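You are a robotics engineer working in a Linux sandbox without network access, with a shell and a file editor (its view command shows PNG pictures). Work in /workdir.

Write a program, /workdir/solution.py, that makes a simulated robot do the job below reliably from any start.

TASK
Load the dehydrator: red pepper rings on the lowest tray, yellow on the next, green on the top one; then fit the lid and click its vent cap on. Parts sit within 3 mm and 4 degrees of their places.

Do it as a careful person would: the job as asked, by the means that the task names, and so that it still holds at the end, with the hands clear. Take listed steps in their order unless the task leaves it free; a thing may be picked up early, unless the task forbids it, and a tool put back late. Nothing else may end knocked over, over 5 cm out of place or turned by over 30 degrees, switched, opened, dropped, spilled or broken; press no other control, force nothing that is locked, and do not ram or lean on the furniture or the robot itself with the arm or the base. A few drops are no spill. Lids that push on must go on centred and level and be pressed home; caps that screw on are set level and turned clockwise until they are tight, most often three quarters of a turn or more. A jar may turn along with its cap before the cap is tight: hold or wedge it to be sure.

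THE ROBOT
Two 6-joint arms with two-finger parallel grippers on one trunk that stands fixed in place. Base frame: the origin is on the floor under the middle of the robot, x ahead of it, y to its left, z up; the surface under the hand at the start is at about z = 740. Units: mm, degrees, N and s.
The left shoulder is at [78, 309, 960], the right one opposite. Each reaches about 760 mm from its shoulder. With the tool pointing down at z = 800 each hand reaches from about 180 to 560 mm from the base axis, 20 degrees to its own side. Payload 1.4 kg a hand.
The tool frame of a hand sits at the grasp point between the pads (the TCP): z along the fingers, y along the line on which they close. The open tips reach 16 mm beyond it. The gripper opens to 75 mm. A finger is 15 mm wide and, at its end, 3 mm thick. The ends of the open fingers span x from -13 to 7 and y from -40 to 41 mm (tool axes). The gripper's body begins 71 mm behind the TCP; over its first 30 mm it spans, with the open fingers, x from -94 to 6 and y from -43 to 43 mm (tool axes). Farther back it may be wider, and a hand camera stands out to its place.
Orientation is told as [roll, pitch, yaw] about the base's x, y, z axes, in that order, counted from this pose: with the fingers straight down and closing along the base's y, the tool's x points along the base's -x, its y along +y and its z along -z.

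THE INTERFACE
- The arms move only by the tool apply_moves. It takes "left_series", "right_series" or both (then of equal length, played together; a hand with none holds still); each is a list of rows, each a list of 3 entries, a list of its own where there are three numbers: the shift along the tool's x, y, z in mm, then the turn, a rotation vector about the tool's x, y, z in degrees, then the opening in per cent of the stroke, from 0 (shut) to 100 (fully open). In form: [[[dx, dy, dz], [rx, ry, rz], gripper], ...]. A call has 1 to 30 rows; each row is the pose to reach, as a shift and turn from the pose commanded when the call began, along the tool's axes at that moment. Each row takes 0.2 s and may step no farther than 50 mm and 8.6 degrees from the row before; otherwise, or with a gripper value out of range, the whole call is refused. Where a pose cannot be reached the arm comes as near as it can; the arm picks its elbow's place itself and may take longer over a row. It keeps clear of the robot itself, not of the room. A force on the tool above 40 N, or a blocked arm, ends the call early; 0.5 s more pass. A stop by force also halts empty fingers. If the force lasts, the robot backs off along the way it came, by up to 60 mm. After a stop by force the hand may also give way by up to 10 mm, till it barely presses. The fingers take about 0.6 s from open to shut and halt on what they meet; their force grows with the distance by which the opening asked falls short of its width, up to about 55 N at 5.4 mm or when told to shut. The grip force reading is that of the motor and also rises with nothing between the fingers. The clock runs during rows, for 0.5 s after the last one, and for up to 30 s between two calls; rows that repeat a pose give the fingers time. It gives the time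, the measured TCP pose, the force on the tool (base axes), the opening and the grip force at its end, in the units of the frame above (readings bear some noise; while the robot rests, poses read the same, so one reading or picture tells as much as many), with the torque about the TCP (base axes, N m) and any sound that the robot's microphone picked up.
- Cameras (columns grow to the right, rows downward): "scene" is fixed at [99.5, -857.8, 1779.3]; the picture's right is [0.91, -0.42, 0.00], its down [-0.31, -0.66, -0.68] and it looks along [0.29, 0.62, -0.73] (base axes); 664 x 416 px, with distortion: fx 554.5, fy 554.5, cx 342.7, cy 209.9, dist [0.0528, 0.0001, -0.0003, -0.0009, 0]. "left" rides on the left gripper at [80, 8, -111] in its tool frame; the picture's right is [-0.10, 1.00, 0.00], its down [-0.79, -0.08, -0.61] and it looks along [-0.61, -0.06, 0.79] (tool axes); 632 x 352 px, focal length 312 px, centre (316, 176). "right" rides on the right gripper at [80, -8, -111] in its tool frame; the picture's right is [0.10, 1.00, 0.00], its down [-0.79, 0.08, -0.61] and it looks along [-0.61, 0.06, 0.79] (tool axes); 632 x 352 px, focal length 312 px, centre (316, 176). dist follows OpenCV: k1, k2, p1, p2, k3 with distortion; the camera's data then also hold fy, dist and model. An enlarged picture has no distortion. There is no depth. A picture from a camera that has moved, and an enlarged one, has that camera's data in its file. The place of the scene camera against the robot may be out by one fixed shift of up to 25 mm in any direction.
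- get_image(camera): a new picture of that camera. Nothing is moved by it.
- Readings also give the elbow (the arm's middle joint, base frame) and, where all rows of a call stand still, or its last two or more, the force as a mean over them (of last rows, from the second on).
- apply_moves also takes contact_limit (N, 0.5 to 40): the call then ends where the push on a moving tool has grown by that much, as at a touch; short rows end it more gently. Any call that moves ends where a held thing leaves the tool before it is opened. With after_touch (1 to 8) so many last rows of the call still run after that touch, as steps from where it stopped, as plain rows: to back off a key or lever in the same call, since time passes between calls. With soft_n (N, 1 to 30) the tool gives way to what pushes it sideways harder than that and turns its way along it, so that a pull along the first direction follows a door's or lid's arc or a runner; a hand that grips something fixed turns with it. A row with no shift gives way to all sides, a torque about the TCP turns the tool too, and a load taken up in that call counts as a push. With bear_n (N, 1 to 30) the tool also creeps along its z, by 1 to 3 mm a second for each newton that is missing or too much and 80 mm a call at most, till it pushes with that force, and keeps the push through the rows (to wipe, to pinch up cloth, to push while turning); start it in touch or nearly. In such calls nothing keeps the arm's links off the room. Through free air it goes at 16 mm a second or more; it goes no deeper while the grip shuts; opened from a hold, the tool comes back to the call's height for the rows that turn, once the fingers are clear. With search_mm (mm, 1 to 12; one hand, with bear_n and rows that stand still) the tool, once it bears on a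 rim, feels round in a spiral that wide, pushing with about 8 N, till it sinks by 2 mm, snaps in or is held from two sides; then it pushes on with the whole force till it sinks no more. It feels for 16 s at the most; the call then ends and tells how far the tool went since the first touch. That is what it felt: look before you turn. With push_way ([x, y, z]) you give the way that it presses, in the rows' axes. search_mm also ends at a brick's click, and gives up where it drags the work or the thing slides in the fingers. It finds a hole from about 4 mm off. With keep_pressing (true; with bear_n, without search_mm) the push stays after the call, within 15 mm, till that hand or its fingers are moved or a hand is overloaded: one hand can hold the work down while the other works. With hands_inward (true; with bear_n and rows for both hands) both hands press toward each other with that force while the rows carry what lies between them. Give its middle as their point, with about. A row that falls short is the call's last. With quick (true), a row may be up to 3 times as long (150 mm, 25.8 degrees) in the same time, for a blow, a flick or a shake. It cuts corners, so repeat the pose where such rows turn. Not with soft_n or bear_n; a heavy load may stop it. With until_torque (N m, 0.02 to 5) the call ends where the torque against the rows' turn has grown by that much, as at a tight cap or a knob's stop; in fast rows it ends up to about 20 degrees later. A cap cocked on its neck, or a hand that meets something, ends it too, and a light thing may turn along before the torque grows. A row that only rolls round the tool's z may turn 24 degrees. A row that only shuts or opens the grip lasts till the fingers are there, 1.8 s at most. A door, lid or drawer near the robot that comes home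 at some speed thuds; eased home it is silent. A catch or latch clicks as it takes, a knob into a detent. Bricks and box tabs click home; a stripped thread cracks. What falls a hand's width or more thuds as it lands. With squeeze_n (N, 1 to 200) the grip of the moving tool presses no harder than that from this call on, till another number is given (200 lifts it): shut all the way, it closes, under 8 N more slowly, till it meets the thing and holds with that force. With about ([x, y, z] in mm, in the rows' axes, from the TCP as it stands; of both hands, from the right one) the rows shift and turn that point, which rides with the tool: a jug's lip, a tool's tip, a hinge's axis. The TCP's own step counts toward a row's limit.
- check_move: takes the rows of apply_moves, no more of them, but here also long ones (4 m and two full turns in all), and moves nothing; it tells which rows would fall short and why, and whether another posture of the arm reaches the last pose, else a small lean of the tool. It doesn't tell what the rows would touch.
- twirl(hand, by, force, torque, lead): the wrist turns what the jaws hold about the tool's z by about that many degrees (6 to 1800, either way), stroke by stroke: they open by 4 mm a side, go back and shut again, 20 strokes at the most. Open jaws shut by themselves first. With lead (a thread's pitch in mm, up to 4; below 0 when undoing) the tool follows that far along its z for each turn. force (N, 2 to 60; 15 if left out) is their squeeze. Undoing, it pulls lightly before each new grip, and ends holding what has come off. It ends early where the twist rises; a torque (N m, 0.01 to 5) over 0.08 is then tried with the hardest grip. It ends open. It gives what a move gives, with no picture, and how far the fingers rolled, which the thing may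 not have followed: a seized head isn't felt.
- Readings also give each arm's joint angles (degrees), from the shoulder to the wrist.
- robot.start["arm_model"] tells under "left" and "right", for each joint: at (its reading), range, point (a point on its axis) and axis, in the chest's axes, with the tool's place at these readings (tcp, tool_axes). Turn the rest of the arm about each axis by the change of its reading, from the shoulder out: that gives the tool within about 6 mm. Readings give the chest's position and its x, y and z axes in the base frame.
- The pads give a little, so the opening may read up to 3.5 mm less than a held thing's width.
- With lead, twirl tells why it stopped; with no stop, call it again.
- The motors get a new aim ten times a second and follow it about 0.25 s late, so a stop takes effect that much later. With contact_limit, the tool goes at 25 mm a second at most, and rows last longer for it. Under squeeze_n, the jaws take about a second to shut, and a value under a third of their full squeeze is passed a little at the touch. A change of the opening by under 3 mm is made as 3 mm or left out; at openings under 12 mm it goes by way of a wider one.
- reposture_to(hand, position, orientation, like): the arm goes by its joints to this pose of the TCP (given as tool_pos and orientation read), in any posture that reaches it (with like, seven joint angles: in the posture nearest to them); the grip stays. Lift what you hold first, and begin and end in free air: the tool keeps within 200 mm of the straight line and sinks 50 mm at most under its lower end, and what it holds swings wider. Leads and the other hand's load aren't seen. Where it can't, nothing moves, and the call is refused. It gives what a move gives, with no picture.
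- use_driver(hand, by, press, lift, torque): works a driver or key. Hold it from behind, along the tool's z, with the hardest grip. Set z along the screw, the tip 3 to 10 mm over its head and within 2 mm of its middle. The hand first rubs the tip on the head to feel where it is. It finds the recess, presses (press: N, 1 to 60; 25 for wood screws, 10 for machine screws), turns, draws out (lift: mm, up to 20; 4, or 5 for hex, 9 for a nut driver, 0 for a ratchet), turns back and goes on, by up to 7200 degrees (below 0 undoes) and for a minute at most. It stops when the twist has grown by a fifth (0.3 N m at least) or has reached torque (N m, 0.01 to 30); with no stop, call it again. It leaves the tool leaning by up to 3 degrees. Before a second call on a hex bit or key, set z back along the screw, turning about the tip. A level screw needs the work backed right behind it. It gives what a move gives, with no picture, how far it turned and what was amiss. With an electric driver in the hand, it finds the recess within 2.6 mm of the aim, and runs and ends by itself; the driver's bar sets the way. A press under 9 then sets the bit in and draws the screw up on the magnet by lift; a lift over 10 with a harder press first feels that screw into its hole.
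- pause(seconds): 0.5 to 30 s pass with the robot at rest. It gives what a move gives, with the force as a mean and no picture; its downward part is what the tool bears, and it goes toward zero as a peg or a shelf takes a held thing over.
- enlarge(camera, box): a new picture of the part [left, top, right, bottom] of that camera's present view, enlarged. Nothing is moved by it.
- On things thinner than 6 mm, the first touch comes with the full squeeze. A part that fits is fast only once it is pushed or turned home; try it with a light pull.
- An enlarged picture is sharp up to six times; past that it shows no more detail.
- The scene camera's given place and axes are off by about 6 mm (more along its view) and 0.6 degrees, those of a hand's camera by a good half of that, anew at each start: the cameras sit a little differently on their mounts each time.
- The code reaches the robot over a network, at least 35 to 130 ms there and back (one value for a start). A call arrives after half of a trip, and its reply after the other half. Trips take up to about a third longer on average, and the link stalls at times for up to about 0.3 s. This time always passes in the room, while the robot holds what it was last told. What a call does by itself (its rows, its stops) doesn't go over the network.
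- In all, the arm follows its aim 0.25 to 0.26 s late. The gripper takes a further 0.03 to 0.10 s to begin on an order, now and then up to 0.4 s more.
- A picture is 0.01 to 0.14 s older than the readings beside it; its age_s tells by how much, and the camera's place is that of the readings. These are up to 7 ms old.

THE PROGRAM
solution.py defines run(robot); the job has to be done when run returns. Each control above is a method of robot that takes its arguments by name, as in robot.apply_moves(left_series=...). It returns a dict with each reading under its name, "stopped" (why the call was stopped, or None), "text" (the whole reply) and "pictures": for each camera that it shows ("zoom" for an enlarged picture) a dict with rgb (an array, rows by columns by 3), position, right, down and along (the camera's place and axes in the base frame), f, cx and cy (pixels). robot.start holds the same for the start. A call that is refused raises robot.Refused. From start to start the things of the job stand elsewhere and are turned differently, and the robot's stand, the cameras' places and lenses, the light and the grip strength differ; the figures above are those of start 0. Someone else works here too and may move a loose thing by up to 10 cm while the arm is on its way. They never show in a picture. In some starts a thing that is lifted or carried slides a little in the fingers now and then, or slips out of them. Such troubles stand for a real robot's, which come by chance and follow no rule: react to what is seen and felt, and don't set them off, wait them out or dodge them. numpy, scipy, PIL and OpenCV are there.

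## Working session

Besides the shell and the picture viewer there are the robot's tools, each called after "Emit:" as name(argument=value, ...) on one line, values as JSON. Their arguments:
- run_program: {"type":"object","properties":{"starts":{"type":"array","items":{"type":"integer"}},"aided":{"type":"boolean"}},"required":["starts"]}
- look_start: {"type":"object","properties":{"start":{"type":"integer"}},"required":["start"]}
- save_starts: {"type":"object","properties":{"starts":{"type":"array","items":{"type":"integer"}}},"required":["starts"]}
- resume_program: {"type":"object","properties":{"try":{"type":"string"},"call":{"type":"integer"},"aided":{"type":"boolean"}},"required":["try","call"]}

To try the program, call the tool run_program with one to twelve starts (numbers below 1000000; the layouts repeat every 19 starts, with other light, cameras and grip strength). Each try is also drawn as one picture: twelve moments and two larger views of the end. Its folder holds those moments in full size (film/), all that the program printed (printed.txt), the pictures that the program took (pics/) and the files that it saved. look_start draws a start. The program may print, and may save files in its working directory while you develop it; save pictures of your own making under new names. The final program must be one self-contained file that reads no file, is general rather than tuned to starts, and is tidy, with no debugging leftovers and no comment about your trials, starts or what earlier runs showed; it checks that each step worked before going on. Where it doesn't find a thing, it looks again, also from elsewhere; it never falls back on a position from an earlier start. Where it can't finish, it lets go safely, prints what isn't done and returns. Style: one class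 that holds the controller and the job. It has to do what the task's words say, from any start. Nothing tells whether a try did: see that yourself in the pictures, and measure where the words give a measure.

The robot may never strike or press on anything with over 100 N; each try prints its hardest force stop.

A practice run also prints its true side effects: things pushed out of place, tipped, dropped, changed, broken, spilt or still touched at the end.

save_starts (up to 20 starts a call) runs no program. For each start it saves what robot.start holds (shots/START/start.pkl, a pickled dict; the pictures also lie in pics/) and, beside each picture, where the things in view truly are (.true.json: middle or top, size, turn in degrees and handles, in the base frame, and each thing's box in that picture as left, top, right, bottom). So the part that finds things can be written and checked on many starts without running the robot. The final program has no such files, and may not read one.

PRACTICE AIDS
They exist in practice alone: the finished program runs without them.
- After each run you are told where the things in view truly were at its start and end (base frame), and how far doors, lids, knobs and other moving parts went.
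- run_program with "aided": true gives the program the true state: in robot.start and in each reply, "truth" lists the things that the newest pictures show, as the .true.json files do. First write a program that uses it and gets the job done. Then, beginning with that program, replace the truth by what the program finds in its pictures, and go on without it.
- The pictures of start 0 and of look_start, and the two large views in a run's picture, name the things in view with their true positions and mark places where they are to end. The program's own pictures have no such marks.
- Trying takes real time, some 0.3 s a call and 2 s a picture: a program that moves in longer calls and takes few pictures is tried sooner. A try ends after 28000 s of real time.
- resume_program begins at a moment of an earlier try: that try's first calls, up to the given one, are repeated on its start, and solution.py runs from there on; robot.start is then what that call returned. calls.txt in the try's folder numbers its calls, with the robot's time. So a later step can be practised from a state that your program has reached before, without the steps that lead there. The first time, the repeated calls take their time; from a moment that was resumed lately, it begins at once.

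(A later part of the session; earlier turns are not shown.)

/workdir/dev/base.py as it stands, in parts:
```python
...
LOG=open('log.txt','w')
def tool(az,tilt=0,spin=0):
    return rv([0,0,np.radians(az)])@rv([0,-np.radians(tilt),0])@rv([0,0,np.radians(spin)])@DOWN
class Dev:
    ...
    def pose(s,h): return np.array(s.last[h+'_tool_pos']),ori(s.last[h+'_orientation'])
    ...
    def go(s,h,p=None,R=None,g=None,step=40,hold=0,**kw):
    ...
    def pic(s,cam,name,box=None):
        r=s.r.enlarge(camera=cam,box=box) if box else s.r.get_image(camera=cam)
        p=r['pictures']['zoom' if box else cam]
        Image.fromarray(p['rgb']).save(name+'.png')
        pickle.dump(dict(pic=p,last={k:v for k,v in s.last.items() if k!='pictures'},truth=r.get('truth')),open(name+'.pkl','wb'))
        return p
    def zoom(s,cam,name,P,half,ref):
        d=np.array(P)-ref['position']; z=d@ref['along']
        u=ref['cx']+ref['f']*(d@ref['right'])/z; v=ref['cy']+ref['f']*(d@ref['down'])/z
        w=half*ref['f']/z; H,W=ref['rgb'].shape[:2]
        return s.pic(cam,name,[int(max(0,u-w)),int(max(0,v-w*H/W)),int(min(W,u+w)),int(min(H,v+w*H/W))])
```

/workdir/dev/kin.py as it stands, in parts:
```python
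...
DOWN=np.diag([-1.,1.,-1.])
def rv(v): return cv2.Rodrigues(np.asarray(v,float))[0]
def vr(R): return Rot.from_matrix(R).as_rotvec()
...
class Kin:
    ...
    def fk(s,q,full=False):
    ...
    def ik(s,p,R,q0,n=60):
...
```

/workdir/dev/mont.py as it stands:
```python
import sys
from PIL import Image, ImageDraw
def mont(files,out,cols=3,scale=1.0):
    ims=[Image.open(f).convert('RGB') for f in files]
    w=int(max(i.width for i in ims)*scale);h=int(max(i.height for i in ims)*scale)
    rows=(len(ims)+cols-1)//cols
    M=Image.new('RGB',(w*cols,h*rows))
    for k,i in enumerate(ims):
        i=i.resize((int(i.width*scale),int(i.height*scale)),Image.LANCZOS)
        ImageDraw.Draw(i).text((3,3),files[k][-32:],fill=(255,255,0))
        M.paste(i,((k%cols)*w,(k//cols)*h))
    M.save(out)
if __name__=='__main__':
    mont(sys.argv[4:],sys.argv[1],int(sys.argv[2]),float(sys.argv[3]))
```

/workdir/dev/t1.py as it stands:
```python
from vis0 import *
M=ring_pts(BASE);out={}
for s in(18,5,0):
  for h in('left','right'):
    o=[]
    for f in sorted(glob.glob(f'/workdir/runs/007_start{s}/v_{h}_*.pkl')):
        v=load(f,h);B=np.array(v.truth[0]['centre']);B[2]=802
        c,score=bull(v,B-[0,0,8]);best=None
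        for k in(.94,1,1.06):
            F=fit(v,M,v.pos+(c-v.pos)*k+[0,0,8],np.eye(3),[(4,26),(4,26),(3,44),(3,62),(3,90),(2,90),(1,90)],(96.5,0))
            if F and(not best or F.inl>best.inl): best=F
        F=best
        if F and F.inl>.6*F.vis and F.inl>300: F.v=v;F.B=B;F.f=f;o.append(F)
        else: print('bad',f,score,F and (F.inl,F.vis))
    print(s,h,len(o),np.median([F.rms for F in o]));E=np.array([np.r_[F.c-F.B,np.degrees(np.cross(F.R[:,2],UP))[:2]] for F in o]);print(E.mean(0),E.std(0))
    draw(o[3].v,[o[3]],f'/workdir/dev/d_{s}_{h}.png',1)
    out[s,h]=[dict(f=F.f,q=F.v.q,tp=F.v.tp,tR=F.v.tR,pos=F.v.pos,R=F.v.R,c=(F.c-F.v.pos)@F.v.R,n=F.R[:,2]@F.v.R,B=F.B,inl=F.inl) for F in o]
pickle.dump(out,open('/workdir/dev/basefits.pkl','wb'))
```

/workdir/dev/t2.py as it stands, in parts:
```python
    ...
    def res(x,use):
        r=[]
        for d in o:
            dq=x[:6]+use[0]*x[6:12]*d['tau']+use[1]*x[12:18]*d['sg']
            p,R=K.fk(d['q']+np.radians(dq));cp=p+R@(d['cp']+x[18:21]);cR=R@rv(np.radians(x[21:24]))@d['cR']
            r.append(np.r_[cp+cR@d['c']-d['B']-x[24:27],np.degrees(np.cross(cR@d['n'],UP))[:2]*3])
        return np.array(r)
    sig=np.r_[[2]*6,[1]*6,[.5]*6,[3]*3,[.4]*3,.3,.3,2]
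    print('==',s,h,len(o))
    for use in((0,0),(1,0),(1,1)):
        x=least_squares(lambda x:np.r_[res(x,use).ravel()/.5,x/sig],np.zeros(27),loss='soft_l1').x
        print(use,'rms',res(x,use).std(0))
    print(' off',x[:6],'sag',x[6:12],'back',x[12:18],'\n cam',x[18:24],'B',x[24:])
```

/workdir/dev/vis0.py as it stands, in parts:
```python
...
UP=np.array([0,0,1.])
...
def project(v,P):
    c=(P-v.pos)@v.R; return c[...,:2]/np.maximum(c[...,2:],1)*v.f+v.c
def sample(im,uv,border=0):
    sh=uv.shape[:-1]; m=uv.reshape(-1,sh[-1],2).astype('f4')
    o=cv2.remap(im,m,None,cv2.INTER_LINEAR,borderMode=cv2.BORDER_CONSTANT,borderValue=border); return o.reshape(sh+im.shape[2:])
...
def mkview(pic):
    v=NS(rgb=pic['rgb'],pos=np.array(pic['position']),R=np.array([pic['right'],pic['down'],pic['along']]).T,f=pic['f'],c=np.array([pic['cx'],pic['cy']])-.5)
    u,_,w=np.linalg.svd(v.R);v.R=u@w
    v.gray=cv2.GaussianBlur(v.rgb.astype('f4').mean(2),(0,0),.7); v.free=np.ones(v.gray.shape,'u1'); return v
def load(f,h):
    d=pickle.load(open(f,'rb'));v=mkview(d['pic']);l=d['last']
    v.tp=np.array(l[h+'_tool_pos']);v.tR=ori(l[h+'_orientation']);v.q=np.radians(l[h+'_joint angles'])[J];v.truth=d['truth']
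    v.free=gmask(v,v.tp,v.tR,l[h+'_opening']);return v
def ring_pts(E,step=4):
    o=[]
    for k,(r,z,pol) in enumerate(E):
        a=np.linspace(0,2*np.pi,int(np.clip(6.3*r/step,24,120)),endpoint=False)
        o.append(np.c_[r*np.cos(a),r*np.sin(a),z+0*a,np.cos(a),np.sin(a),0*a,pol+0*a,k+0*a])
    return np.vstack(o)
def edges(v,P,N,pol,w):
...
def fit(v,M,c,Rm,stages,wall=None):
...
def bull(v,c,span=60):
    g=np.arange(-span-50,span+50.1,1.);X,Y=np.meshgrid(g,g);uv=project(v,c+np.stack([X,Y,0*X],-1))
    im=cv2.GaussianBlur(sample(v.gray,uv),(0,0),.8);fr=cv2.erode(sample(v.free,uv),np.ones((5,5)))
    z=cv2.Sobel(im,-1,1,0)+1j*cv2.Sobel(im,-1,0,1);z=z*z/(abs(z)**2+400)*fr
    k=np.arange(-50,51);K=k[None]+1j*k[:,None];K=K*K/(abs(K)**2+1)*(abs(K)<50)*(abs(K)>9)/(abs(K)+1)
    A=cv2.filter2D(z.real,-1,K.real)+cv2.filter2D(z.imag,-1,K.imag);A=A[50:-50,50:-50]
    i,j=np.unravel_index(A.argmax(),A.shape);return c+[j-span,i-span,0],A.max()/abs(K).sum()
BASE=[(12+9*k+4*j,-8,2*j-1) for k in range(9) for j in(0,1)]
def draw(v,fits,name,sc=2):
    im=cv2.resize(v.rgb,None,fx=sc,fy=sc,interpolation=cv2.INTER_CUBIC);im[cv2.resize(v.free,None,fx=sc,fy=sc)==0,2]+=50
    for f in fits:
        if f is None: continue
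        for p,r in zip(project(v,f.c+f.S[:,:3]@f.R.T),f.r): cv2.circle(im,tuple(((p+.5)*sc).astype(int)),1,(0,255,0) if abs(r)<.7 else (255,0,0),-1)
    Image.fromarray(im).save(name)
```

```bash
cd /workdir/dev; sed -i 's/F.inl>.6\*F.vis and F.inl>300/F.inl>.85*F.vis and F.inl>300/; s/else: print(.bad.*//' t1.py; python3 t1.py >/dev/null; python3 - <<'E'
s=open('t2.py').read()
s=s.replace("cp+cR@d['c']-","cp+cR@d['c']*(1+use[2]*x[27]/100)-").replace(".3,.3,2]",".3,.3,5,1]").replace("zeros(27)","zeros(28)").replace("((0,0),(1,0),(1,1))","((0,0,0),(1,0,0),(1,1,0),(1,1,1))").replace("loss='soft_l1'","loss='linear'")
s=s.replace("res(x,use).std(0))","res(x,use).std(0),abs(res(x,use)).max(0))")
open('t2.py','w').write(s)
E
python3 t2.py
```

```text
== 18 left 56
(0, 0, 0) rms [0.61 1.49 0.93 0.74 0.4 ] [1.72 3.44 1.97 1.89 0.91]
(1, 0, 0) rms [0.67 1.69 0.59 0.64 0.57] [2.17 3.82 1.19 1.41 1.72]
(1, 1, 0) rms [0.61 1.2  0.46 0.54 0.62] [2.05 2.77 1.07 1.31 1.6 ]
(1, 1, 1) rms [0.68 0.85 0.62 0.54 0.76] [1.84 1.93 1.38 1.2  1.8 ]
 off [-0.39  2.06 -1.82  3.9  -0.46 -0.98] sag [ 0.   -0.12 -0.06  0.38 -0.52  0.28] back [-0.19 -0.06 -0.01 -0.06 -0.11 -0.12] 
 cam [-0.98 -2.43  7.13  0.15 -0.15  0.17] B [-3.34  0.23  0.63  1.54]
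== 18 right 17
(0, 0, 0) rms [1.39 0.94 1.12 0.32 0.4 ] [3.09 1.75 2.38 0.73 0.95]
(1, 0, 0) rms [1.4  0.88 0.9  0.3  0.37] [3.16 1.74 1.55 0.6  0.89]
(1, 1, 0) rms [0.68 0.39 0.44 0.19 0.21] [1.64 0.72 0.81 0.46 0.43]
(1, 1, 1) rms [0.58 0.39 0.46 0.2  0.24] [1.29 0.75 0.75 0.47 0.49]
 off [-0.03  0.54 -1.74  0.84  1.64 -1.92] sag [ 0.    0.01  0.39 -0.09  0.89 -0.03] back [-0.18 -0.1  -0.05 -0.04 -0.11 -0.11] 
 cam [ 0.17  3.82  3.2  -0.17  0.03 -0.21] B [-0.08 -0.12 -6.4  -0.5 ]
== 5 left 53
(0, 0, 0) rms [1.05 0.9  0.68 0.65 0.6 ] [2.29 2.24 1.66 1.51 1.69]
(1, 0, 0) rms [0.98 0.87 0.49 0.62 0.57] [2.48 1.92 1.29 1.26 2.12]
(1, 1, 0) rms [0.68 0.64 0.44 0.51 0.44] [1.95 2.55 1.13 1.11 1.85]
(1, 1, 1) rms [0.68 0.61 0.44 0.51 0.46] [1.97 2.38 1.   1.14 1.87]
 off [ 1.55 -1.44  1.51 -1.19  2.53 -1.9 ] sag [ 0.    0.1  -0.23  0.72  0.28 -0.34] back [-0.11 -0.03 -0.01 -0.08 -0.1  -0.19] 
 cam [-0.57  0.3   3.87  0.24 -0.3   0.07] B [ 0.94 -0.18  1.2  -0.32]
== 5 right 15
(0, 0, 0) rms [1.37 1.11 1.65 0.71 0.58] [2.97 2.31 3.61 1.4  1.83]
(1, 0, 0) rms [1.33 0.92 1.09 0.58 0.45] [3.02 1.83 1.65 1.42 1.28]
(1, 1, 0) rms [0.76 0.68 0.53 0.48 0.32] [1.68 1.45 0.93 0.91 0.81]
(1, 1, 1) rms [0.77 0.66 0.51 0.49 0.32] [1.69 1.39 0.94 0.97 0.79]
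 off [-0.51  1.62 -1.9  -0.21  0.07 -4.67] sag [ 0.   -0.02  0.33  1.12  0.38  0.18] back [-0.13 -0.05  0.04 -0.03 -0.11 -0.2 ] 
 cam [ 0.92  0.37  4.83  0.04 -0.07 -0.21] B [-0.24 -0.3  -7.82 -0.17]
== 0 left 56
(0, 0, 0) rms [1.05 1.96 1.72 0.63 0.49] [3.66 4.4  4.28 1.44 2.25]
(1, 0, 0) rms [1.03 2.31 1.17 0.57 0.95] [3.   5.6  3.52 1.46 4.06]
(1, 1, 0) rms [0.91 1.6  0.97 0.54 1.02] [2.58 3.68 3.51 1.46 4.38]
(1, 1, 1) rms [0.9  1.02 1.15 0.53 1.08] [2.38 2.51 4.8  1.4  4.57]
 off [-0.06  4.07 -3.29  4.83  1.96 -2.64] sag [ 0.   -0.16 -0.02  0.31  1.86  0.18] back [-0.22 -0.1   0.03  0.01 -0.1  -0.14] 
 cam [ 4.11 -1.77 -5.99 -0.03 -0.01  0.26] B [-3.57  1.04  0.04  1.98]
== 0 right 13
(0, 0, 0) rms [1.27 0.97 0.9  0.42 0.21] [2.34 2.21 1.69 0.86 0.6 ]
(1, 0, 0) rms [1.22 0.96 0.88 0.4  0.21] [2.25 2.21 1.94 0.82 0.57]
(1, 1, 0) rms [1.02 0.56 0.55 0.33 0.31] [1.7  1.47 1.02 0.62 0.57]
(1, 1, 1) rms [0.84 0.63 0.6  0.33 0.3 ] [1.6  1.62 1.16 0.69 0.55]
 off [ 0.55 -0.45 -0.68 -0.65  0.99 -0.12] sag [-0.    0.04  0.2   0.24 -0.04  0.1 ] back [-0.1  -0.07  0.02  0.01  0.02 -0.15] 
 cam [-3.26 -0.45  0.55 -0.02  0.23 -0.02] B [ 0.03  0.03 -1.75 -0.77]
```

```bash
cd /workdir/dev; cat > e5.py <<'E'
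def run(robot):
    d=Dev(robot)
    d.go('right',[300,-330,980],tool(0))
    d.go('left',[330,330,1000],tool(0))
    def tiles(h,name,P,half):
        p=d.pic(h,name)
        d.pic(h,name+'_z',P)
    def aim(h,name,target,az,tilt,spin,dist,box=[166,20,466,187]):
        R=tool(az,tilt,spin); c=np.array([80,8 if h=='left' else -8,-111.]); u=np.array([-.45,-.045 if h=='left' else .045,.89])
        d.go(h,np.array(target)-R@(c+u*dist),R,hold=2); tiles(h,name,box,0)
    aim('left','tray0',[334,538,760],40,0,0,300)
    aim('left','tray1',[334,538,760],20,10,60,330)
    aim('left','tray2',[571,517,760],23,25,0,330)
    aim('left','tray3',[453,787,760],51,25,0,330)
    aim('left','base0',[440,274,790],0,0,0,300)
    aim('left','base1',[440,274,790],0,10,40,300)
    aim('left','cap0',[283,228,758],-18,0,0,200,[256,80,376,147])
    aim('left','cap1',[283,228,758],-18,10,-70,200,[256,80,376,147])
    aim('left','ring_y',[368,95,758],-34,0,0,200,[236,70,396,160])
    aim('left','ring_g',[373,11,758],-43,0,0,200,[236,70,396,160])
    aim('left','ring_r',[281,92,758],-43,0,0,200,[236,70,396,160])
    d.go('left',[330,330,1000],tool(0))
    aim('right','lid0',[678,-119,760],16,25,0,330)
    aim('right','lid1',[678,-119,760],16,15,0,300)
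    aim('right','ring2_y',[287,-78,758],44,0,0,200,[236,70,396,160])
    aim('right','ring2_g',[315,-266,748],8,0,0,200,[236,70,396,160])
    aim('right','ring2_r',[375,-76,758],35,0,0,200,[236,70,396,160])
E
cd ..; cat dev/kin.py dev/base.py dev/e5.py > solution.py
```

```text
(no output)
```

Emit:
run_program(starts=[18])

```text
start 18: the program ran to its end; ended at 48 s after 51 calls; force stops 0; side effects: none; picture: runs/008_start18/film.png
truly, at the start (base frame, mm): dehydrator base middle [440.0, 274.0, 771.0], turned -91.0 degrees; drying tray middle [334.0, 538.0, 757.0], turned 1.0 degrees; red pepper ring middle [375.0, -76.0, 758.0], turned 12.0 degrees; red pepper ring middle [285.0, 6.0, 758.0], turned 25.0 degrees; red pepper ring middle [500.0, -35.0, 758.0], turned 142.0 degrees; red pepper ring middle [281.0, 92.0, 758.0], turned 56.0 degrees; drying tray middle [453.0, 787.0, 757.0], turned -80.0 degrees; yellow pepper ring middle [368.0, 95.0, 758.0], turned 84.0 degrees; yellow pepper ring middle [511.0, -217.0, 754.0], turned 26.0 degrees; yellow pepper ring middle [287.0, -78.0, 758.0], turned 38.0 degrees; yellow pepper ring middle [429.0, -261.0, 748.0], turned 3.0 degrees; drying tray middle [571.0, 517.0, 757.0], turned 11.0 degrees; green pepper ring middle [585.0, 105.0, 748.0], turned -179.0 degrees; green pepper ring middle [315.0, -266.0, 748.0], turned -4.0 degrees; green pepper ring middle [509.0, 50.0, 757.0], turned -137.0 degrees; green pepper ring middle [373.0, 11.0, 758.0], turned 67.0 degrees
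truly, at the end (base frame, mm): dehydrator base middle [440.0, 274.0, 771.0], turned -91.0 degrees; drying tray middle [334.0, 538.0, 757.0], turned 1.0 degrees; red pepper ring middle [375.0, -76.0, 758.0], turned 12.0 degrees; red pepper ring middle [285.0, 6.0, 758.0], turned 25.0 degrees; red pepper ring middle [500.0, -35.0, 758.0], turned 142.0 degrees; red pepper ring middle [281.0, 92.0, 758.0], turned 56.0 degrees; drying tray middle [453.0, 787.0, 757.0], turned -80.0 degrees; yellow pepper ring middle [368.0, 95.0, 758.0], turned 84.0 degrees; yellow pepper ring middle [511.0, -217.0, 754.0], turned 26.0 degrees; yellow pepper ring middle [287.0, -78.0, 758.0], turned 38.0 degrees; yellow pepper ring middle [429.0, -261.0, 748.0], turned 3.0 degrees; drying tray middle [571.0, 517.0, 757.0], turned 11.0 degrees; green pepper ring middle [585.0, 105.0, 748.0], turned -179.0 degrees; green pepper ring middle [315.0, -266.0, 748.0], turned -4.0 degrees; green pepper ring middle [509.0, 50.0, 757.0], turned -137.0 degrees; green pepper ring middle [373.0, 11.0, 758.0], turned 67.0 degrees
```

```bash
cd /workdir; d=$(ls -d runs/* | tail -1); python3 dev/mont.py dev/m1.png 4 0.75 $d/*_z.png
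```

```text
(no output)
```

View /workdir/dev/m1.png

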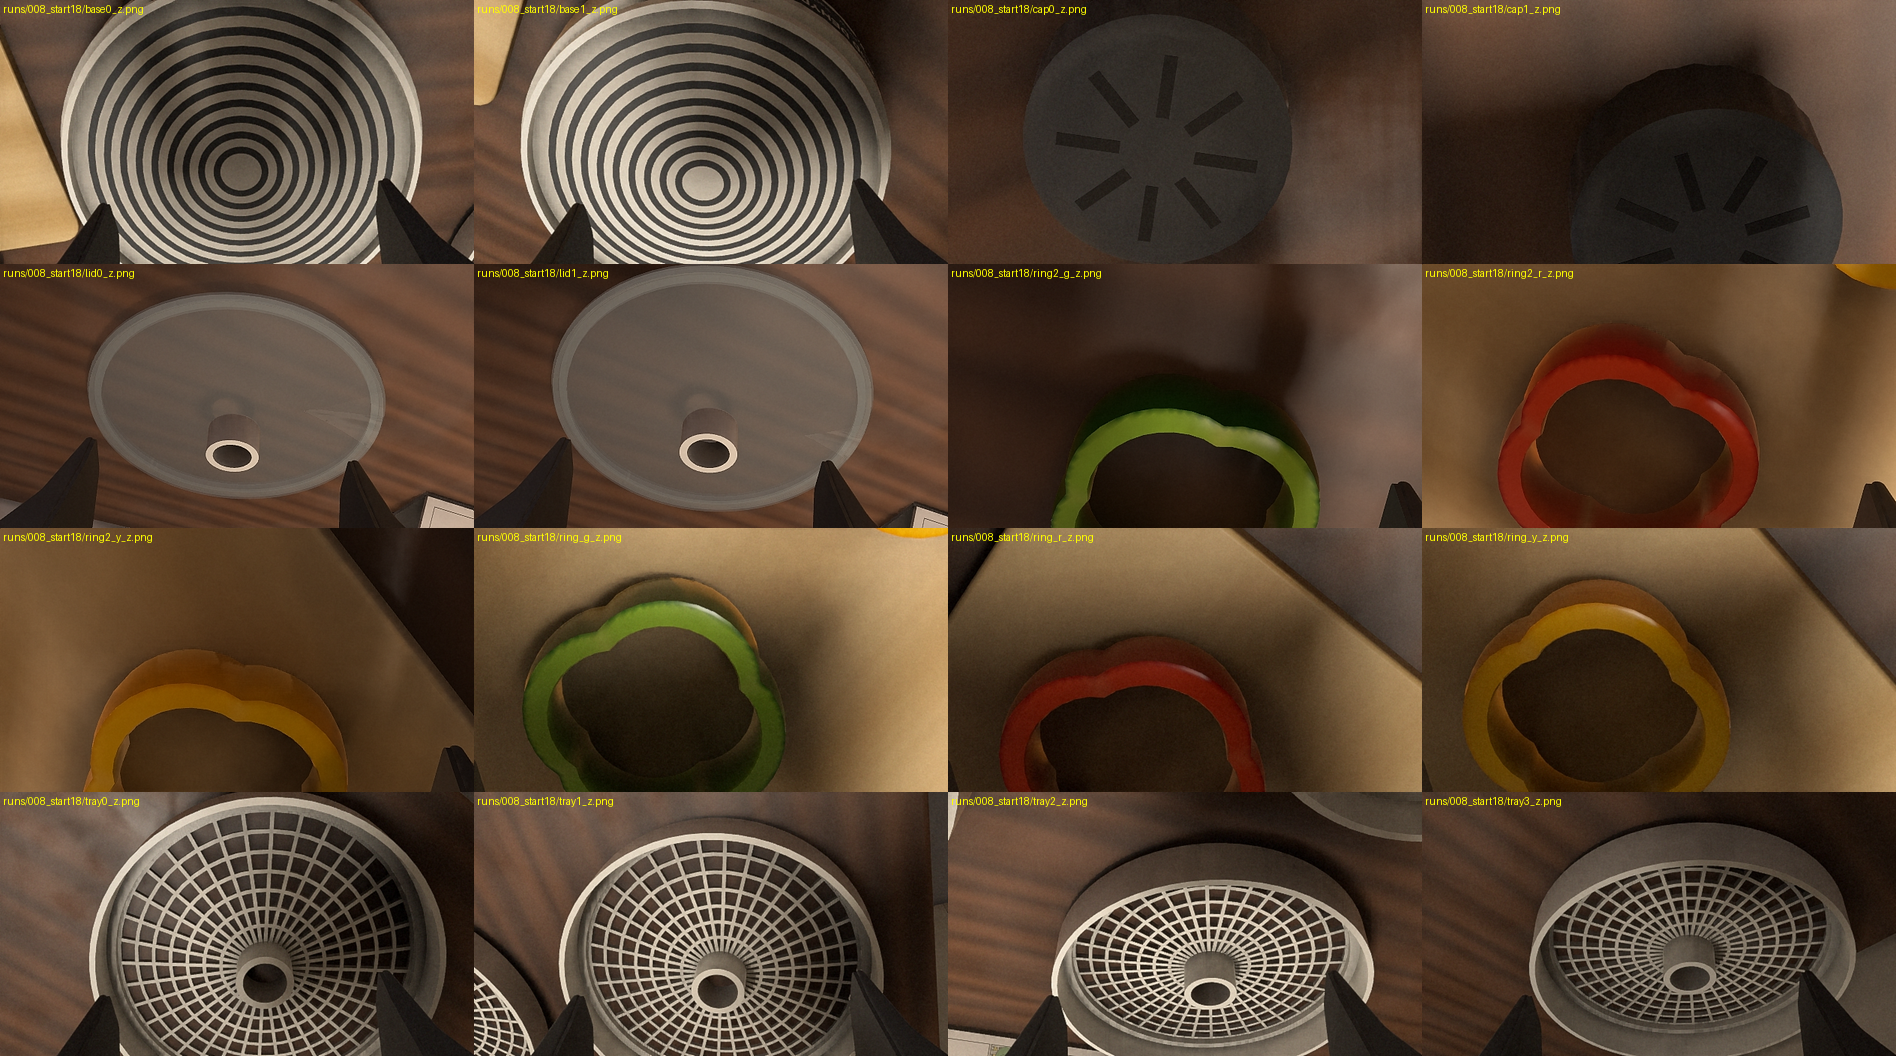

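```bash
cd /workdir/dev; cat > t3.py <<'E'
from vis0 import *
from scipy.optimize import least_squares
def back(v,uv,z):
    r=v.R@np.r_[(np.array(uv)-v.c)/v.f,1];return v.pos+r*(z-v.pos[2])/r[2]
def init(v,pts,r,z):
    # circle of radius r through picture points
    def res(x):
        n=rv([x[3],x[4],0])[:,2];d=(v.R@np.c_[(pts-v.c)/v.f,np.ones(len(pts))].T).T;P=v.pos+d*(((x[:3]-v.pos)@n)/(d@n))[:,None]
        return np.r_[np.linalg.norm(P-x[:3],axis=1)-r,x[3:]*5]
    x=least_squares(res,[*back(v,pts.mean(0),z),0,0]).x;return x[:3],rv([x[3],x[4],0])
def free(views,E,fixed,groups,wall=None,ws=(2,1.5,1,1,.7)):
    E=np.array(E,float)
    for w in ws:
        M=ring_pts(E,2);obs=[]
        for v in views:
            S=M
            if wall:
                e=(v.pos-v.C)@v.Rm;t=(wall[1]-S[:,2])/(e[2]-S[:,2]);x=S[:,:2]+t[:,None]*(e[:2]-S[:,:2])
                S=S[(np.hypot(*x.T)<wall[0]-2)|(S[:,2]>wall[1]-.1)]
            v.n=v.Rm[:,2];Q,n,ok,good,sc=edges(v,v.C+S[:,:3]@v.Rm.T,S[:,3:6]@v.Rm.T,S[:,6],w);obs.append((S[good],Q[good],n[good]))
        ng=max(groups)+1
        def res(x):
            o=[];r=E[:,0]+x[:len(E)];z=E[:,1]+x[len(E):len(E)+ng][groups]
            for i,(v,(S,Q,n)) in enumerate(zip(views,obs)):
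                y=x[len(E)+ng+5*i:][:5];k=S[:,7].astype(int);X=np.c_[S[:,3:5]*r[k,None],z[k]]
                o.append(((project(v,v.C+y[:3]+X@(v.Rm@rv([y[3],y[4],0])).T)-Q)*n).sum(1))
            return np.r_[np.concatenate(o),x[fixed]*300,x[len(E)]*300]
        x=least_squares(res,np.zeros(len(E)+ng+5*len(views)),loss='cauchy',f_scale=.4).x
        E[:,0]+=x[:len(E)];E[:,1]+=x[len(E):len(E)+ng][groups]
        for i,v in enumerate(views):
            y=x[len(E)+ng+5*i:][:5];v.C=v.C+y[:3];v.Rm=v.Rm@rv([y[3],y[4],0])
    print(' '.join('(%.2f %.2f)'%tuple(e[:2]) for e in E),np.median(abs(res(x))));return E
def V(n,h,pts,r,z,org):
    v=load(f'../runs/008_start18/{n}_z.pkl',h);v.C,v.Rm=init(v,(np.array(pts,float)-org)/.75,r,z);return v
def show(views,E,name):
    for i,v in enumerate(views):
        S=ring_pts(E);draw(v,[NS(c=v.C,R=v.Rm,S=S,r=0*S[:,0])],f'{name}{i}.png',1)
T=[V('tray0','left',[(90,962),(270,795),(446,960),(140,847),(400,852)],100,774,(0,792)),
   V('tray1','left',[(559,955),(710,833),(883,975),(600,870),(840,888)],100,774,(474,792)),
   V('tray2','left',[(1052,985),(1215,880),(1374,972),(1100,910),(1330,912)],100,774,(948,792)),
   V('tray3','left',[(1530,968),(1700,860),(1855,960),(1580,893),(1810,890)],100,774,(1422,792))]
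E0=[(100,0,-1),(96.6,0,1)]
for v in T:
    F=fit(v,ring_pts(E0),v.C,v.Rm,[(3,200),(2,200),(1,200)]);v.C,v.Rm=F.c,F.R
    # heights by search
    for name,EE in(('hub',[(17,0,-1),(13,0,1)]),('grid',[(27+10.5*k+s*1.1,0,-s) for k in range(6) for s in(-1,1)])):
        S=ring_pts(EE,2);zs=np.arange(-36,0,.25);sc=[]
        for z in zs:
            P=v.C+(S[:,:3]+[0,0,z])@v.Rm.T;N=S[:,3:6]@v.Rm.T*.5
            sc.append(((sample(v.gray,project(v,P+N)[None])-sample(v.gray,project(v,P-N)[None]))*S[:,6]).mean())
        print(name,zs[np.argmax(sc)],round(max(sc),1),end='; ')
    print()
zg=float(sys.argv[1]);zh=float(sys.argv[2])
E=E0+[(17,zh,-1),(13,zh,1)]+[(27+10.5*k+s*1.1,zg,-s) for k in range(6) for s in(-1,1)]+[(88.7,zg,1)]
E=free(T,E,[0],[0,0,1,1]+[2]*13,(96.5,0));show(T,E,'d_t')
B=[V('base0','left',[(62,135),(423,140),(130,10),(360,14),(150,250)],100,802,(0,0))]
for v,n in((B[0],0),):
    pass
B=[]
for f in sorted(glob.glob('../runs/007_start18/v_left_0[0-6].pkl'))+['../runs/008_start18/base0_z.pkl','../runs/008_start18/base1_z.pkl']:
    v=load(f,'left');c,_=bull(v,np.array([447,277,808.]));F=fit(v,ring_pts(BASE),c+[0,0,8],np.eye(3),[(4,26),(4,26),(3,44),(3,62),(3,90),(2,90),(1,90)],(96.5,0))
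    if F.inl>.6*F.vis: v.C,v.Rm=F.c,F.R;B.append(v)
E=free(B,E0+BASE,[0],[0,0]+[1]*18,(96.5,0));show(B,E,'d_b')
L=[V('lid0','right',[(88,388),(235,292),(385,400),(245,498),(130,460)],100,749,(0,264)),V('lid1','right',[(552,380),(712,264),(873,390),(720,511),(600,470)],100,749,(474,264))]
for v in L:
    F=fit(v,ring_pts([(100,0,-1)]),v.C,v.Rm,[(3,200),(2,200),(1,200)]);v.C,v.Rm=F.c,F.R
E=free(L,[(100,0,-1),(91,-3,1),(17.3,31,-1),(13,31,1)],[0],[0,1,2,2],ws=(4,3,2,1,1));show(L,E,'d_l')
E
python3 t3.py -29 -9;  python3 mont.py m1.png 3 1 d_t[0-2].png d_b0.png d_l?.png
```

```text
hub -7.75 46.1; grid -30.5 53.9; 
hub -7.75 76.4; grid -30.5 57.8; 
hub -7.75 78.4; grid -30.0 60.8; 
hub -7.75 47.4; grid -30.0 37.0; 
(100.00 -0.00) (96.63 -0.00) (17.06 -7.69) (12.82 -7.69) (25.82 -30.11) (28.09 -30.11) (36.30 -30.11) (38.57 -30.11) (46.77 -30.11) (49.06 -30.11) (57.25 -30.11) (59.54 -30.11) (67.74 -30.11) (70.01 -30.11) (78.23 -30.11) (80.48 -30.11) (88.70 -30.11) 0.1140306237789568
(100.00 0.00) (96.59 0.00) (11.98 -8.79) (15.94 -8.79) (20.97 -8.79) (24.92 -8.79) (29.96 -8.79) (33.91 -8.79) (38.93 -8.79) (42.89 -8.79) (47.92 -8.79) (51.87 -8.79) (56.90 -8.79) (60.85 -8.79) (65.89 -8.79) (69.84 -8.79) (74.87 -8.79) (78.81 -8.79) (83.86 -8.79) (87.79 -8.79) 0.08468885262691032
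(100.00 0.00) (90.40 -3.20) (17.46 28.95) (12.79 28.95) 0.15095984546456837
```

View /workdir/dev/m1.png

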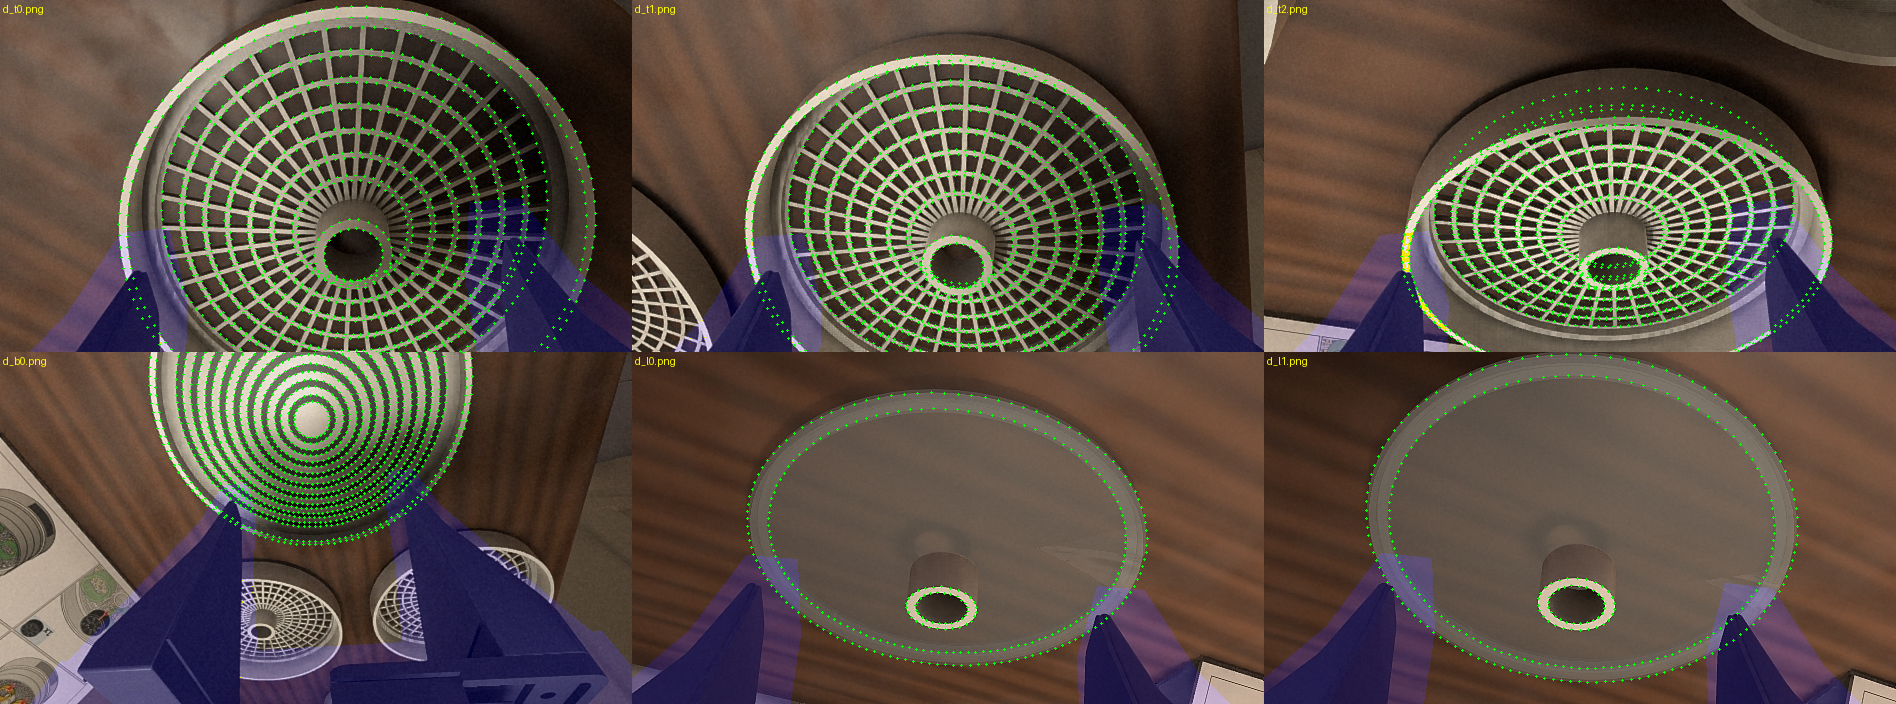

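```bash
cd /workdir/dev; cat > t4.py <<'E'
from vis0 import *
from scipy.optimize import least_squares
import json
# camera corrections for start 18 from the earlier fit
off={'left':[-0.14,-0.27,0.09,3.45+.5,-0.36,-1.04],'right':[0.01,0.25,-1.87-1.5,1.07,1.7,-1.9]}
def cload(f,h):
    v=load(f,h);K=Kin(pickle.load(open('../shots/18/start.pkl','rb'))['arm_model'][h],np.array([0,0,960.]))
    q,_=K.ik(v.tp,v.tR,v.q);p,R=K.fk(q+np.radians(off[h]));v.pos=p+R@v.tR.T@(v.pos-v.tp);v.R=R@v.tR.T@v.R;return v
def back(v,uv,z):
    r=v.R@np.r_[(np.array(uv)-v.c)/v.f,1];return v.pos+r*(z-v.pos[2])/r[2]
tiles=[]
for n,h,uv,yaw,z in(('ring_y','left',(1597-1422,700-528),84,766),('ring_g','left',(655-474,715-528),67,766),('ring2_r','right',(1630-1422,455-264),12,766),('cap0','left',(1158-948,138),148,758)):
  for suf in('_z',''):
    v=cload(f'../runs/008_start18/{n}_z.pkl',h);c=back(v,np.array(uv)/.75,z);v=cload(f'../runs/008_start18/{n}{suf}.pkl',h)
    g=np.arange(-35,35,.15);X,Y=np.meshgrid(g,-g);P=c+np.stack([X,Y,0*X],-1)@rv([0,0,np.radians(yaw)]).T
    im=sample(v.rgb,project(v,P));im=np.clip(im*(230/np.percentile(im,99.5)),0,255).astype('u1')
    for t in range(-30,31,10):
        k=int((t+35)/.15);im[k,::4]=(0,255,255);im[::4,k]=(0,255,255)
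    tiles.append(im)
Image.fromarray(np.vstack([np.hstack(tiles[::2]),np.hstack(tiles[1::2])])).save('m1.png')
E
python3 t4.py
```

```text
(no output)
```

View /workdir/dev/m1.png

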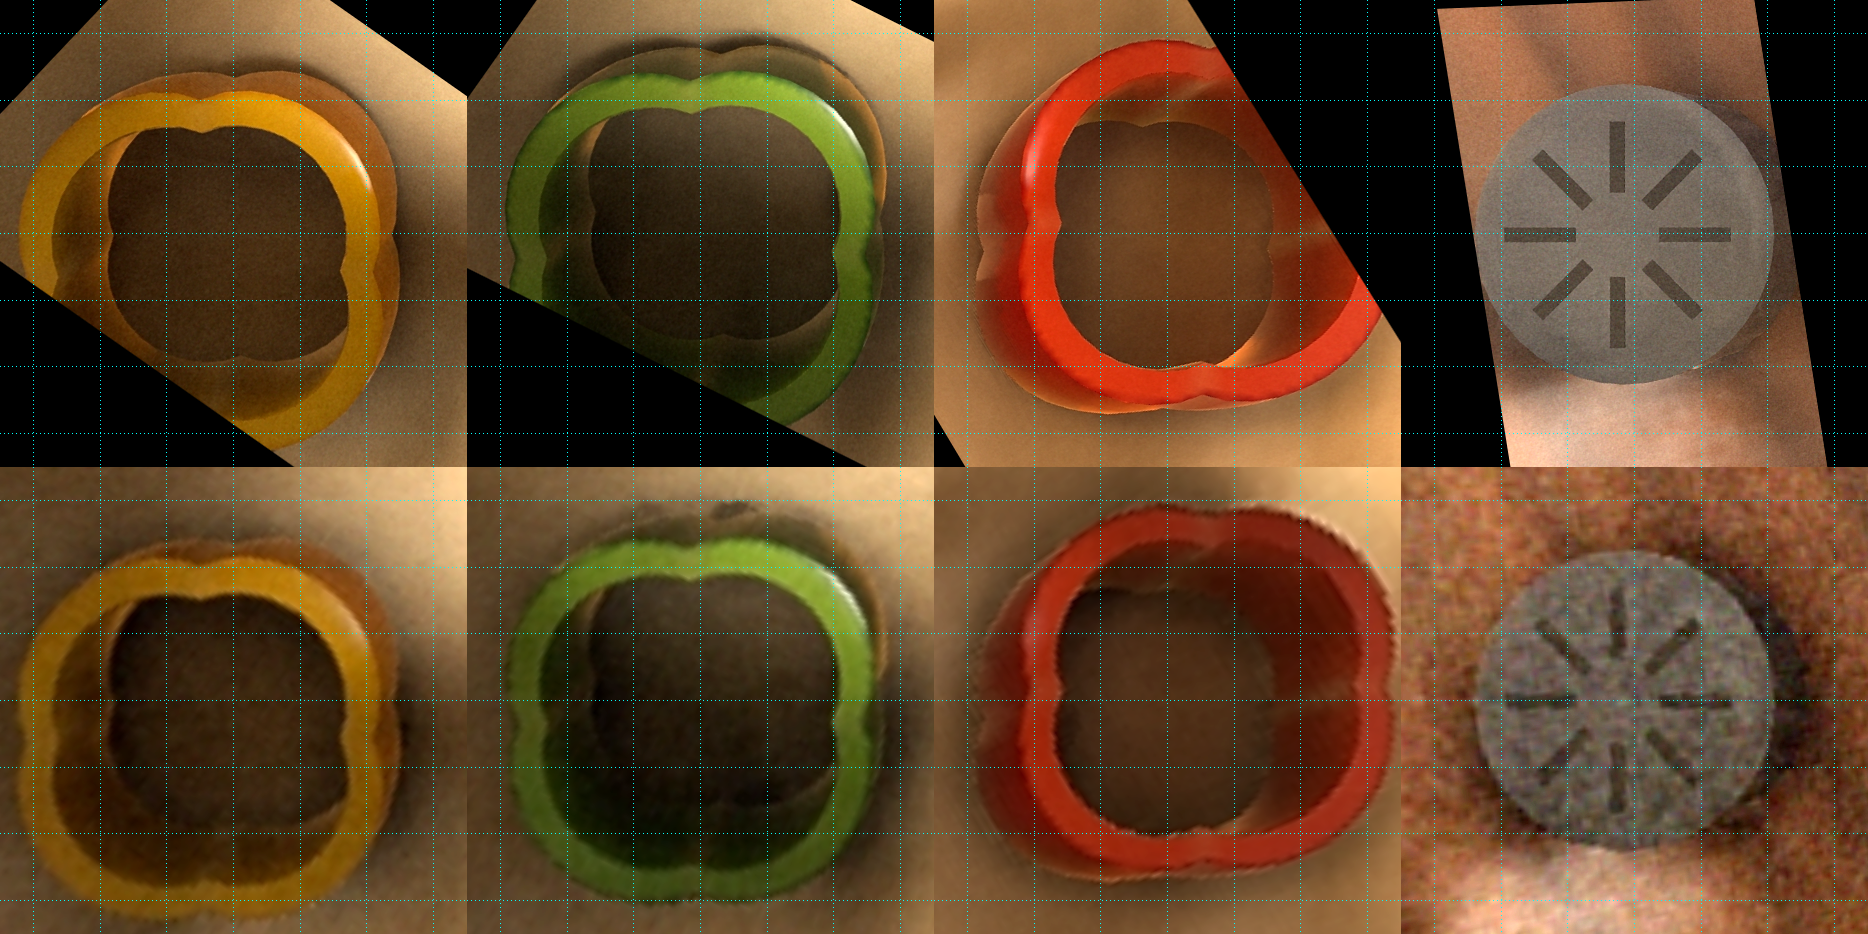

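```bash
cd /workdir/dev; cat > t5.py <<'E'
from vis0 import *
from scipy.optimize import least_squares
TR=[(100.1,0,-1),(96.85,0,1),(17.1,-7.7,-1),(12.85,-7.7,1)]+[(27+10.5*k+s*1.13,-30.15,-s) for k in range(6) for s in(-1,1)]
BA=[(100.1,0,-1),(96.85,0,1)]+[(12+9*k+4*j,-8.8,2*j-1) for k in range(9) for j in(0,1)]
D=pickle.load(open('basefits.pkl','rb'))
for (s,h),o in D.items():
    out=[]
    for d in o[:25]:
        v=load(d['f'],h);c=v.pos+v.R@d['c'];n=v.R@d['n'];A=rv(np.cross(n,UP));v.pos=d['B']+[0,0,.8]+A@(v.pos-c);v.R=A@v.R
        Fs=[(fit(v,ring_pts(BA),d['B'],np.eye(3),[(1.5,200),(1,200)],(97,0)),d['B'])]
        for t in v.truth:
            if 'tray' in t['name']:
                c=np.array(t['centre'])+[0,0,17];u=project(v,c)
                if not(60<u[0]<570 and 20<u[1]<250) or np.linalg.norm(c-v.pos)>480: continue
                best=None
                for yaw in np.radians(np.arange(-4,4.1,1)):
                    F=fit(v,ring_pts(TR),d['B']+rv([0,0,yaw])@(c-d['B']),np.eye(3),[(2,200),(1.5,200),(1,200)],(97,0))
                    if F and(not best or F.inl>best.inl): best=F
                if best and best.inl>.7*best.vis and best.inl>250: Fs.append((best,c))
        if len(Fs)<2: continue
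        f0,c0=v.f,v.c.copy()
        def res(x):
            r=[];Rm=rv([x[4],x[5],0])
            for i,(F,c) in enumerate(Fs):
                P=F.c+x[6+3*i:9+3*i]+F.S[:,:3]@Rm.T;q=(P-v.pos)@v.R;q=q[:,:2]/q[:,2:]
                r.append(((q*(1+x[1]*(q**2).sum(1))[:,None]*f0*(1+x[0])+c0+x[2:4]-F.Q)*F.n).sum(1))
            return np.concatenate(r+[x[2:4]*30])
        x=least_squares(res,np.zeros(6+3*len(Fs)),loss='cauchy',f_scale=.3).x
        C=[F.c+x[6+3*i:9+3*i] for i,(F,c) in enumerate(Fs)];n=rv([x[4],x[5],0])[:,2]
        out.append([100*x[0],100*x[1],np.linalg.norm(C[1]-C[0])-np.linalg.norm(Fs[1][1]-Fs[0][1]),(C[1]-C[0])@n])
    out=np.array(out)
    if len(out): print(s,h,len(out),np.median(out,0),out.std(0))
E
python3 t5.py; cat > t6.py <<'E'
from vis0 import *
tiles=[]
for s,z in((2,740),(2,890),(18,890),(10,890),(7,890),(9,890)):
    p=pickle.load(open(f'../shots/{s}/start.pkl','rb'))['pictures']['scene'];v=mkview(p)
    X,Y=np.meshgrid(np.arange(900,-300,-2.),np.arange(900,-500,-2.),indexing='ij');P=np.stack([X,Y,z+0*X],-1);q=(P-v.pos)@v.R;q=q[...,:2]/q[...,2:]
    im=sample(v.rgb,q*(1+.0528*(q**2).sum(-1,keepdims=True))*v.f+v.c);im=(255*(im/255)**.6).astype('u1')
    im[::50,::3]=(0,255,255);im[::3,::50]=(0,255,255);im[450]=255;im[:,450]=255;tiles.append(im)
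Image.fromarray(np.vstack([np.hstack(tiles[:3]),np.hstack(tiles[3:])])).resize((1680,960)).save('m1.png')
E
python3 t6.py
```

```text
18 left 4 [ -0.    -0.01  -0.33 -28.19] [0.06 0.05 0.33 0.34]
5 left 5 [ -0.18  -0.08  -0.21 -27.19] [0.31 0.12 0.12 0.5 ]
5 right 1 [  0.     0.15  -1.8  -26.88] [0. 0. 0. 0.]
0 left 8 [ -0.06   0.04   0.21 -27.98] [0.08 0.08 0.19 0.19]
```

View /workdir/dev/m1.png

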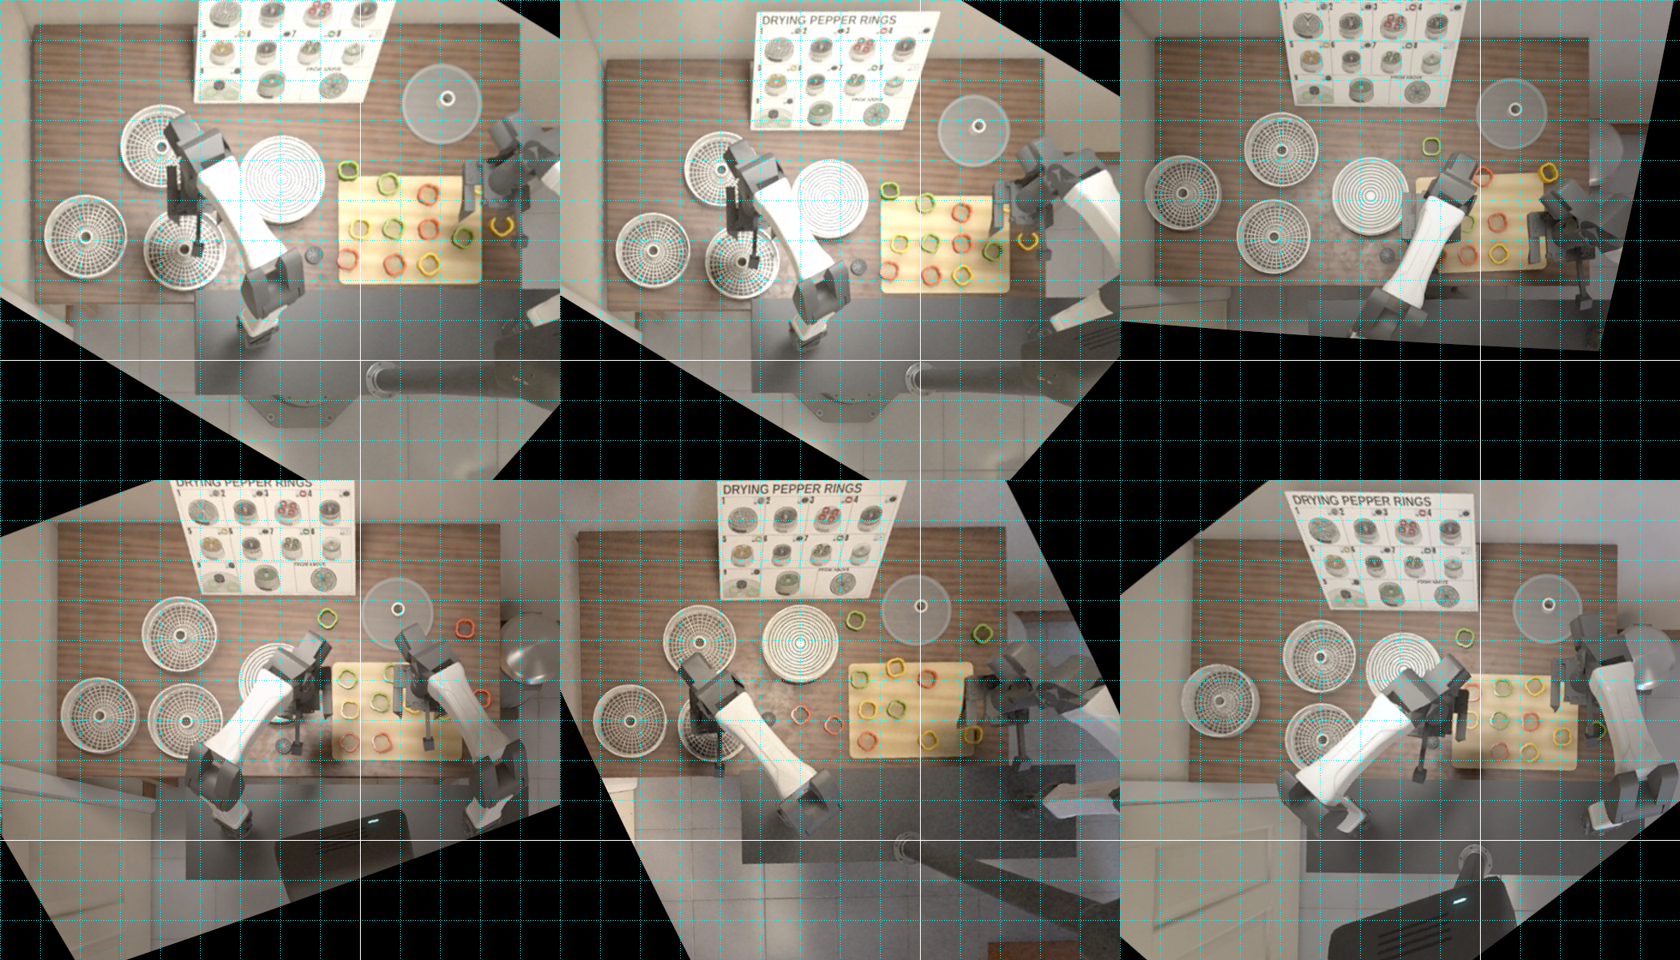

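```bash
cd /workdir/dev; cat > e6.py <<'E'
def run(robot):
    d=Dev(robot)
    d.go('left',[330,400,1000],tool(0))
    sc=robot.start['pictures']['scene']
    P=np.array([400,-300,950.]);y=(P-sc['position']);y/=np.linalg.norm(y);z=np.array([0,0,-1.]);z=z-y*(z@y);z/=np.linalg.norm(z)
    R=np.array([np.cross(y,z),y,z]).T
    d.go('right',P,R,hold=2); d.zoom('scene','side',P+R@[0,0,-120],260,sc)
    d.go('right',P,R@rv([0,0,np.pi/2]),hold=2); d.zoom('scene','front',P+R@[0,0,-120],260,sc)
    d.go('right',[350,-300,950],tool(0))
    for spin in(0,90):
      for z in(760,800,850):
        p0,R0=d.cmd['right'];R=tool(0,0,spin);w=np.degrees(vr(R0.T@R))
        rows=[[(R0.T@(np.array([x,-150,z])-p0)).tolist(),w.tolist(),100] for x in range(330,140,-10)]
        print(spin,z,robot.check_move(right_series=rows)['text'][:330],file=LOG)
    d.go('right',[560,-300,900],tool(0,20),g=0)
    d.go('right',[600,-330,800],tool(0,25),hold=2)
    r=d.go('right',[600,-330,720],tool(0,25),step=4,contact_limit=4);print(r['text'][:300],file=LOG)
    r=d.go('right',hold=1)
    d.cmd['right']=d.pose('right')
    r=d.go('right',d.cmd['right'][0]+[0,0,50],hold=1)
    r=d.go('right',d.cmd['right'][0]+[-50,0,50],hold=1)
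    r=robot.reposture_to(hand='right',position=[450,-300,900],orientation=[0,0,0]);print(r['text'][:100],file=LOG)
    d.cmd['right']=(np.array([450,-300,900.]),DOWN)
    d.go('right',hold=1)
    d.go('right',[400,-300,950],hold=1)
    d.go('right',[450,-300,900],hold=1)
    r=d.go('right',[600,-300,900],hold=1);print(r['text'][:200],r['text'][-300:],file=LOG)
    d.go('right',[450,-300,900],hold=1)
E
cd ..; cat dev/kin.py dev/base.py dev/e6.py > solution.py
```

```text
(no output)
```

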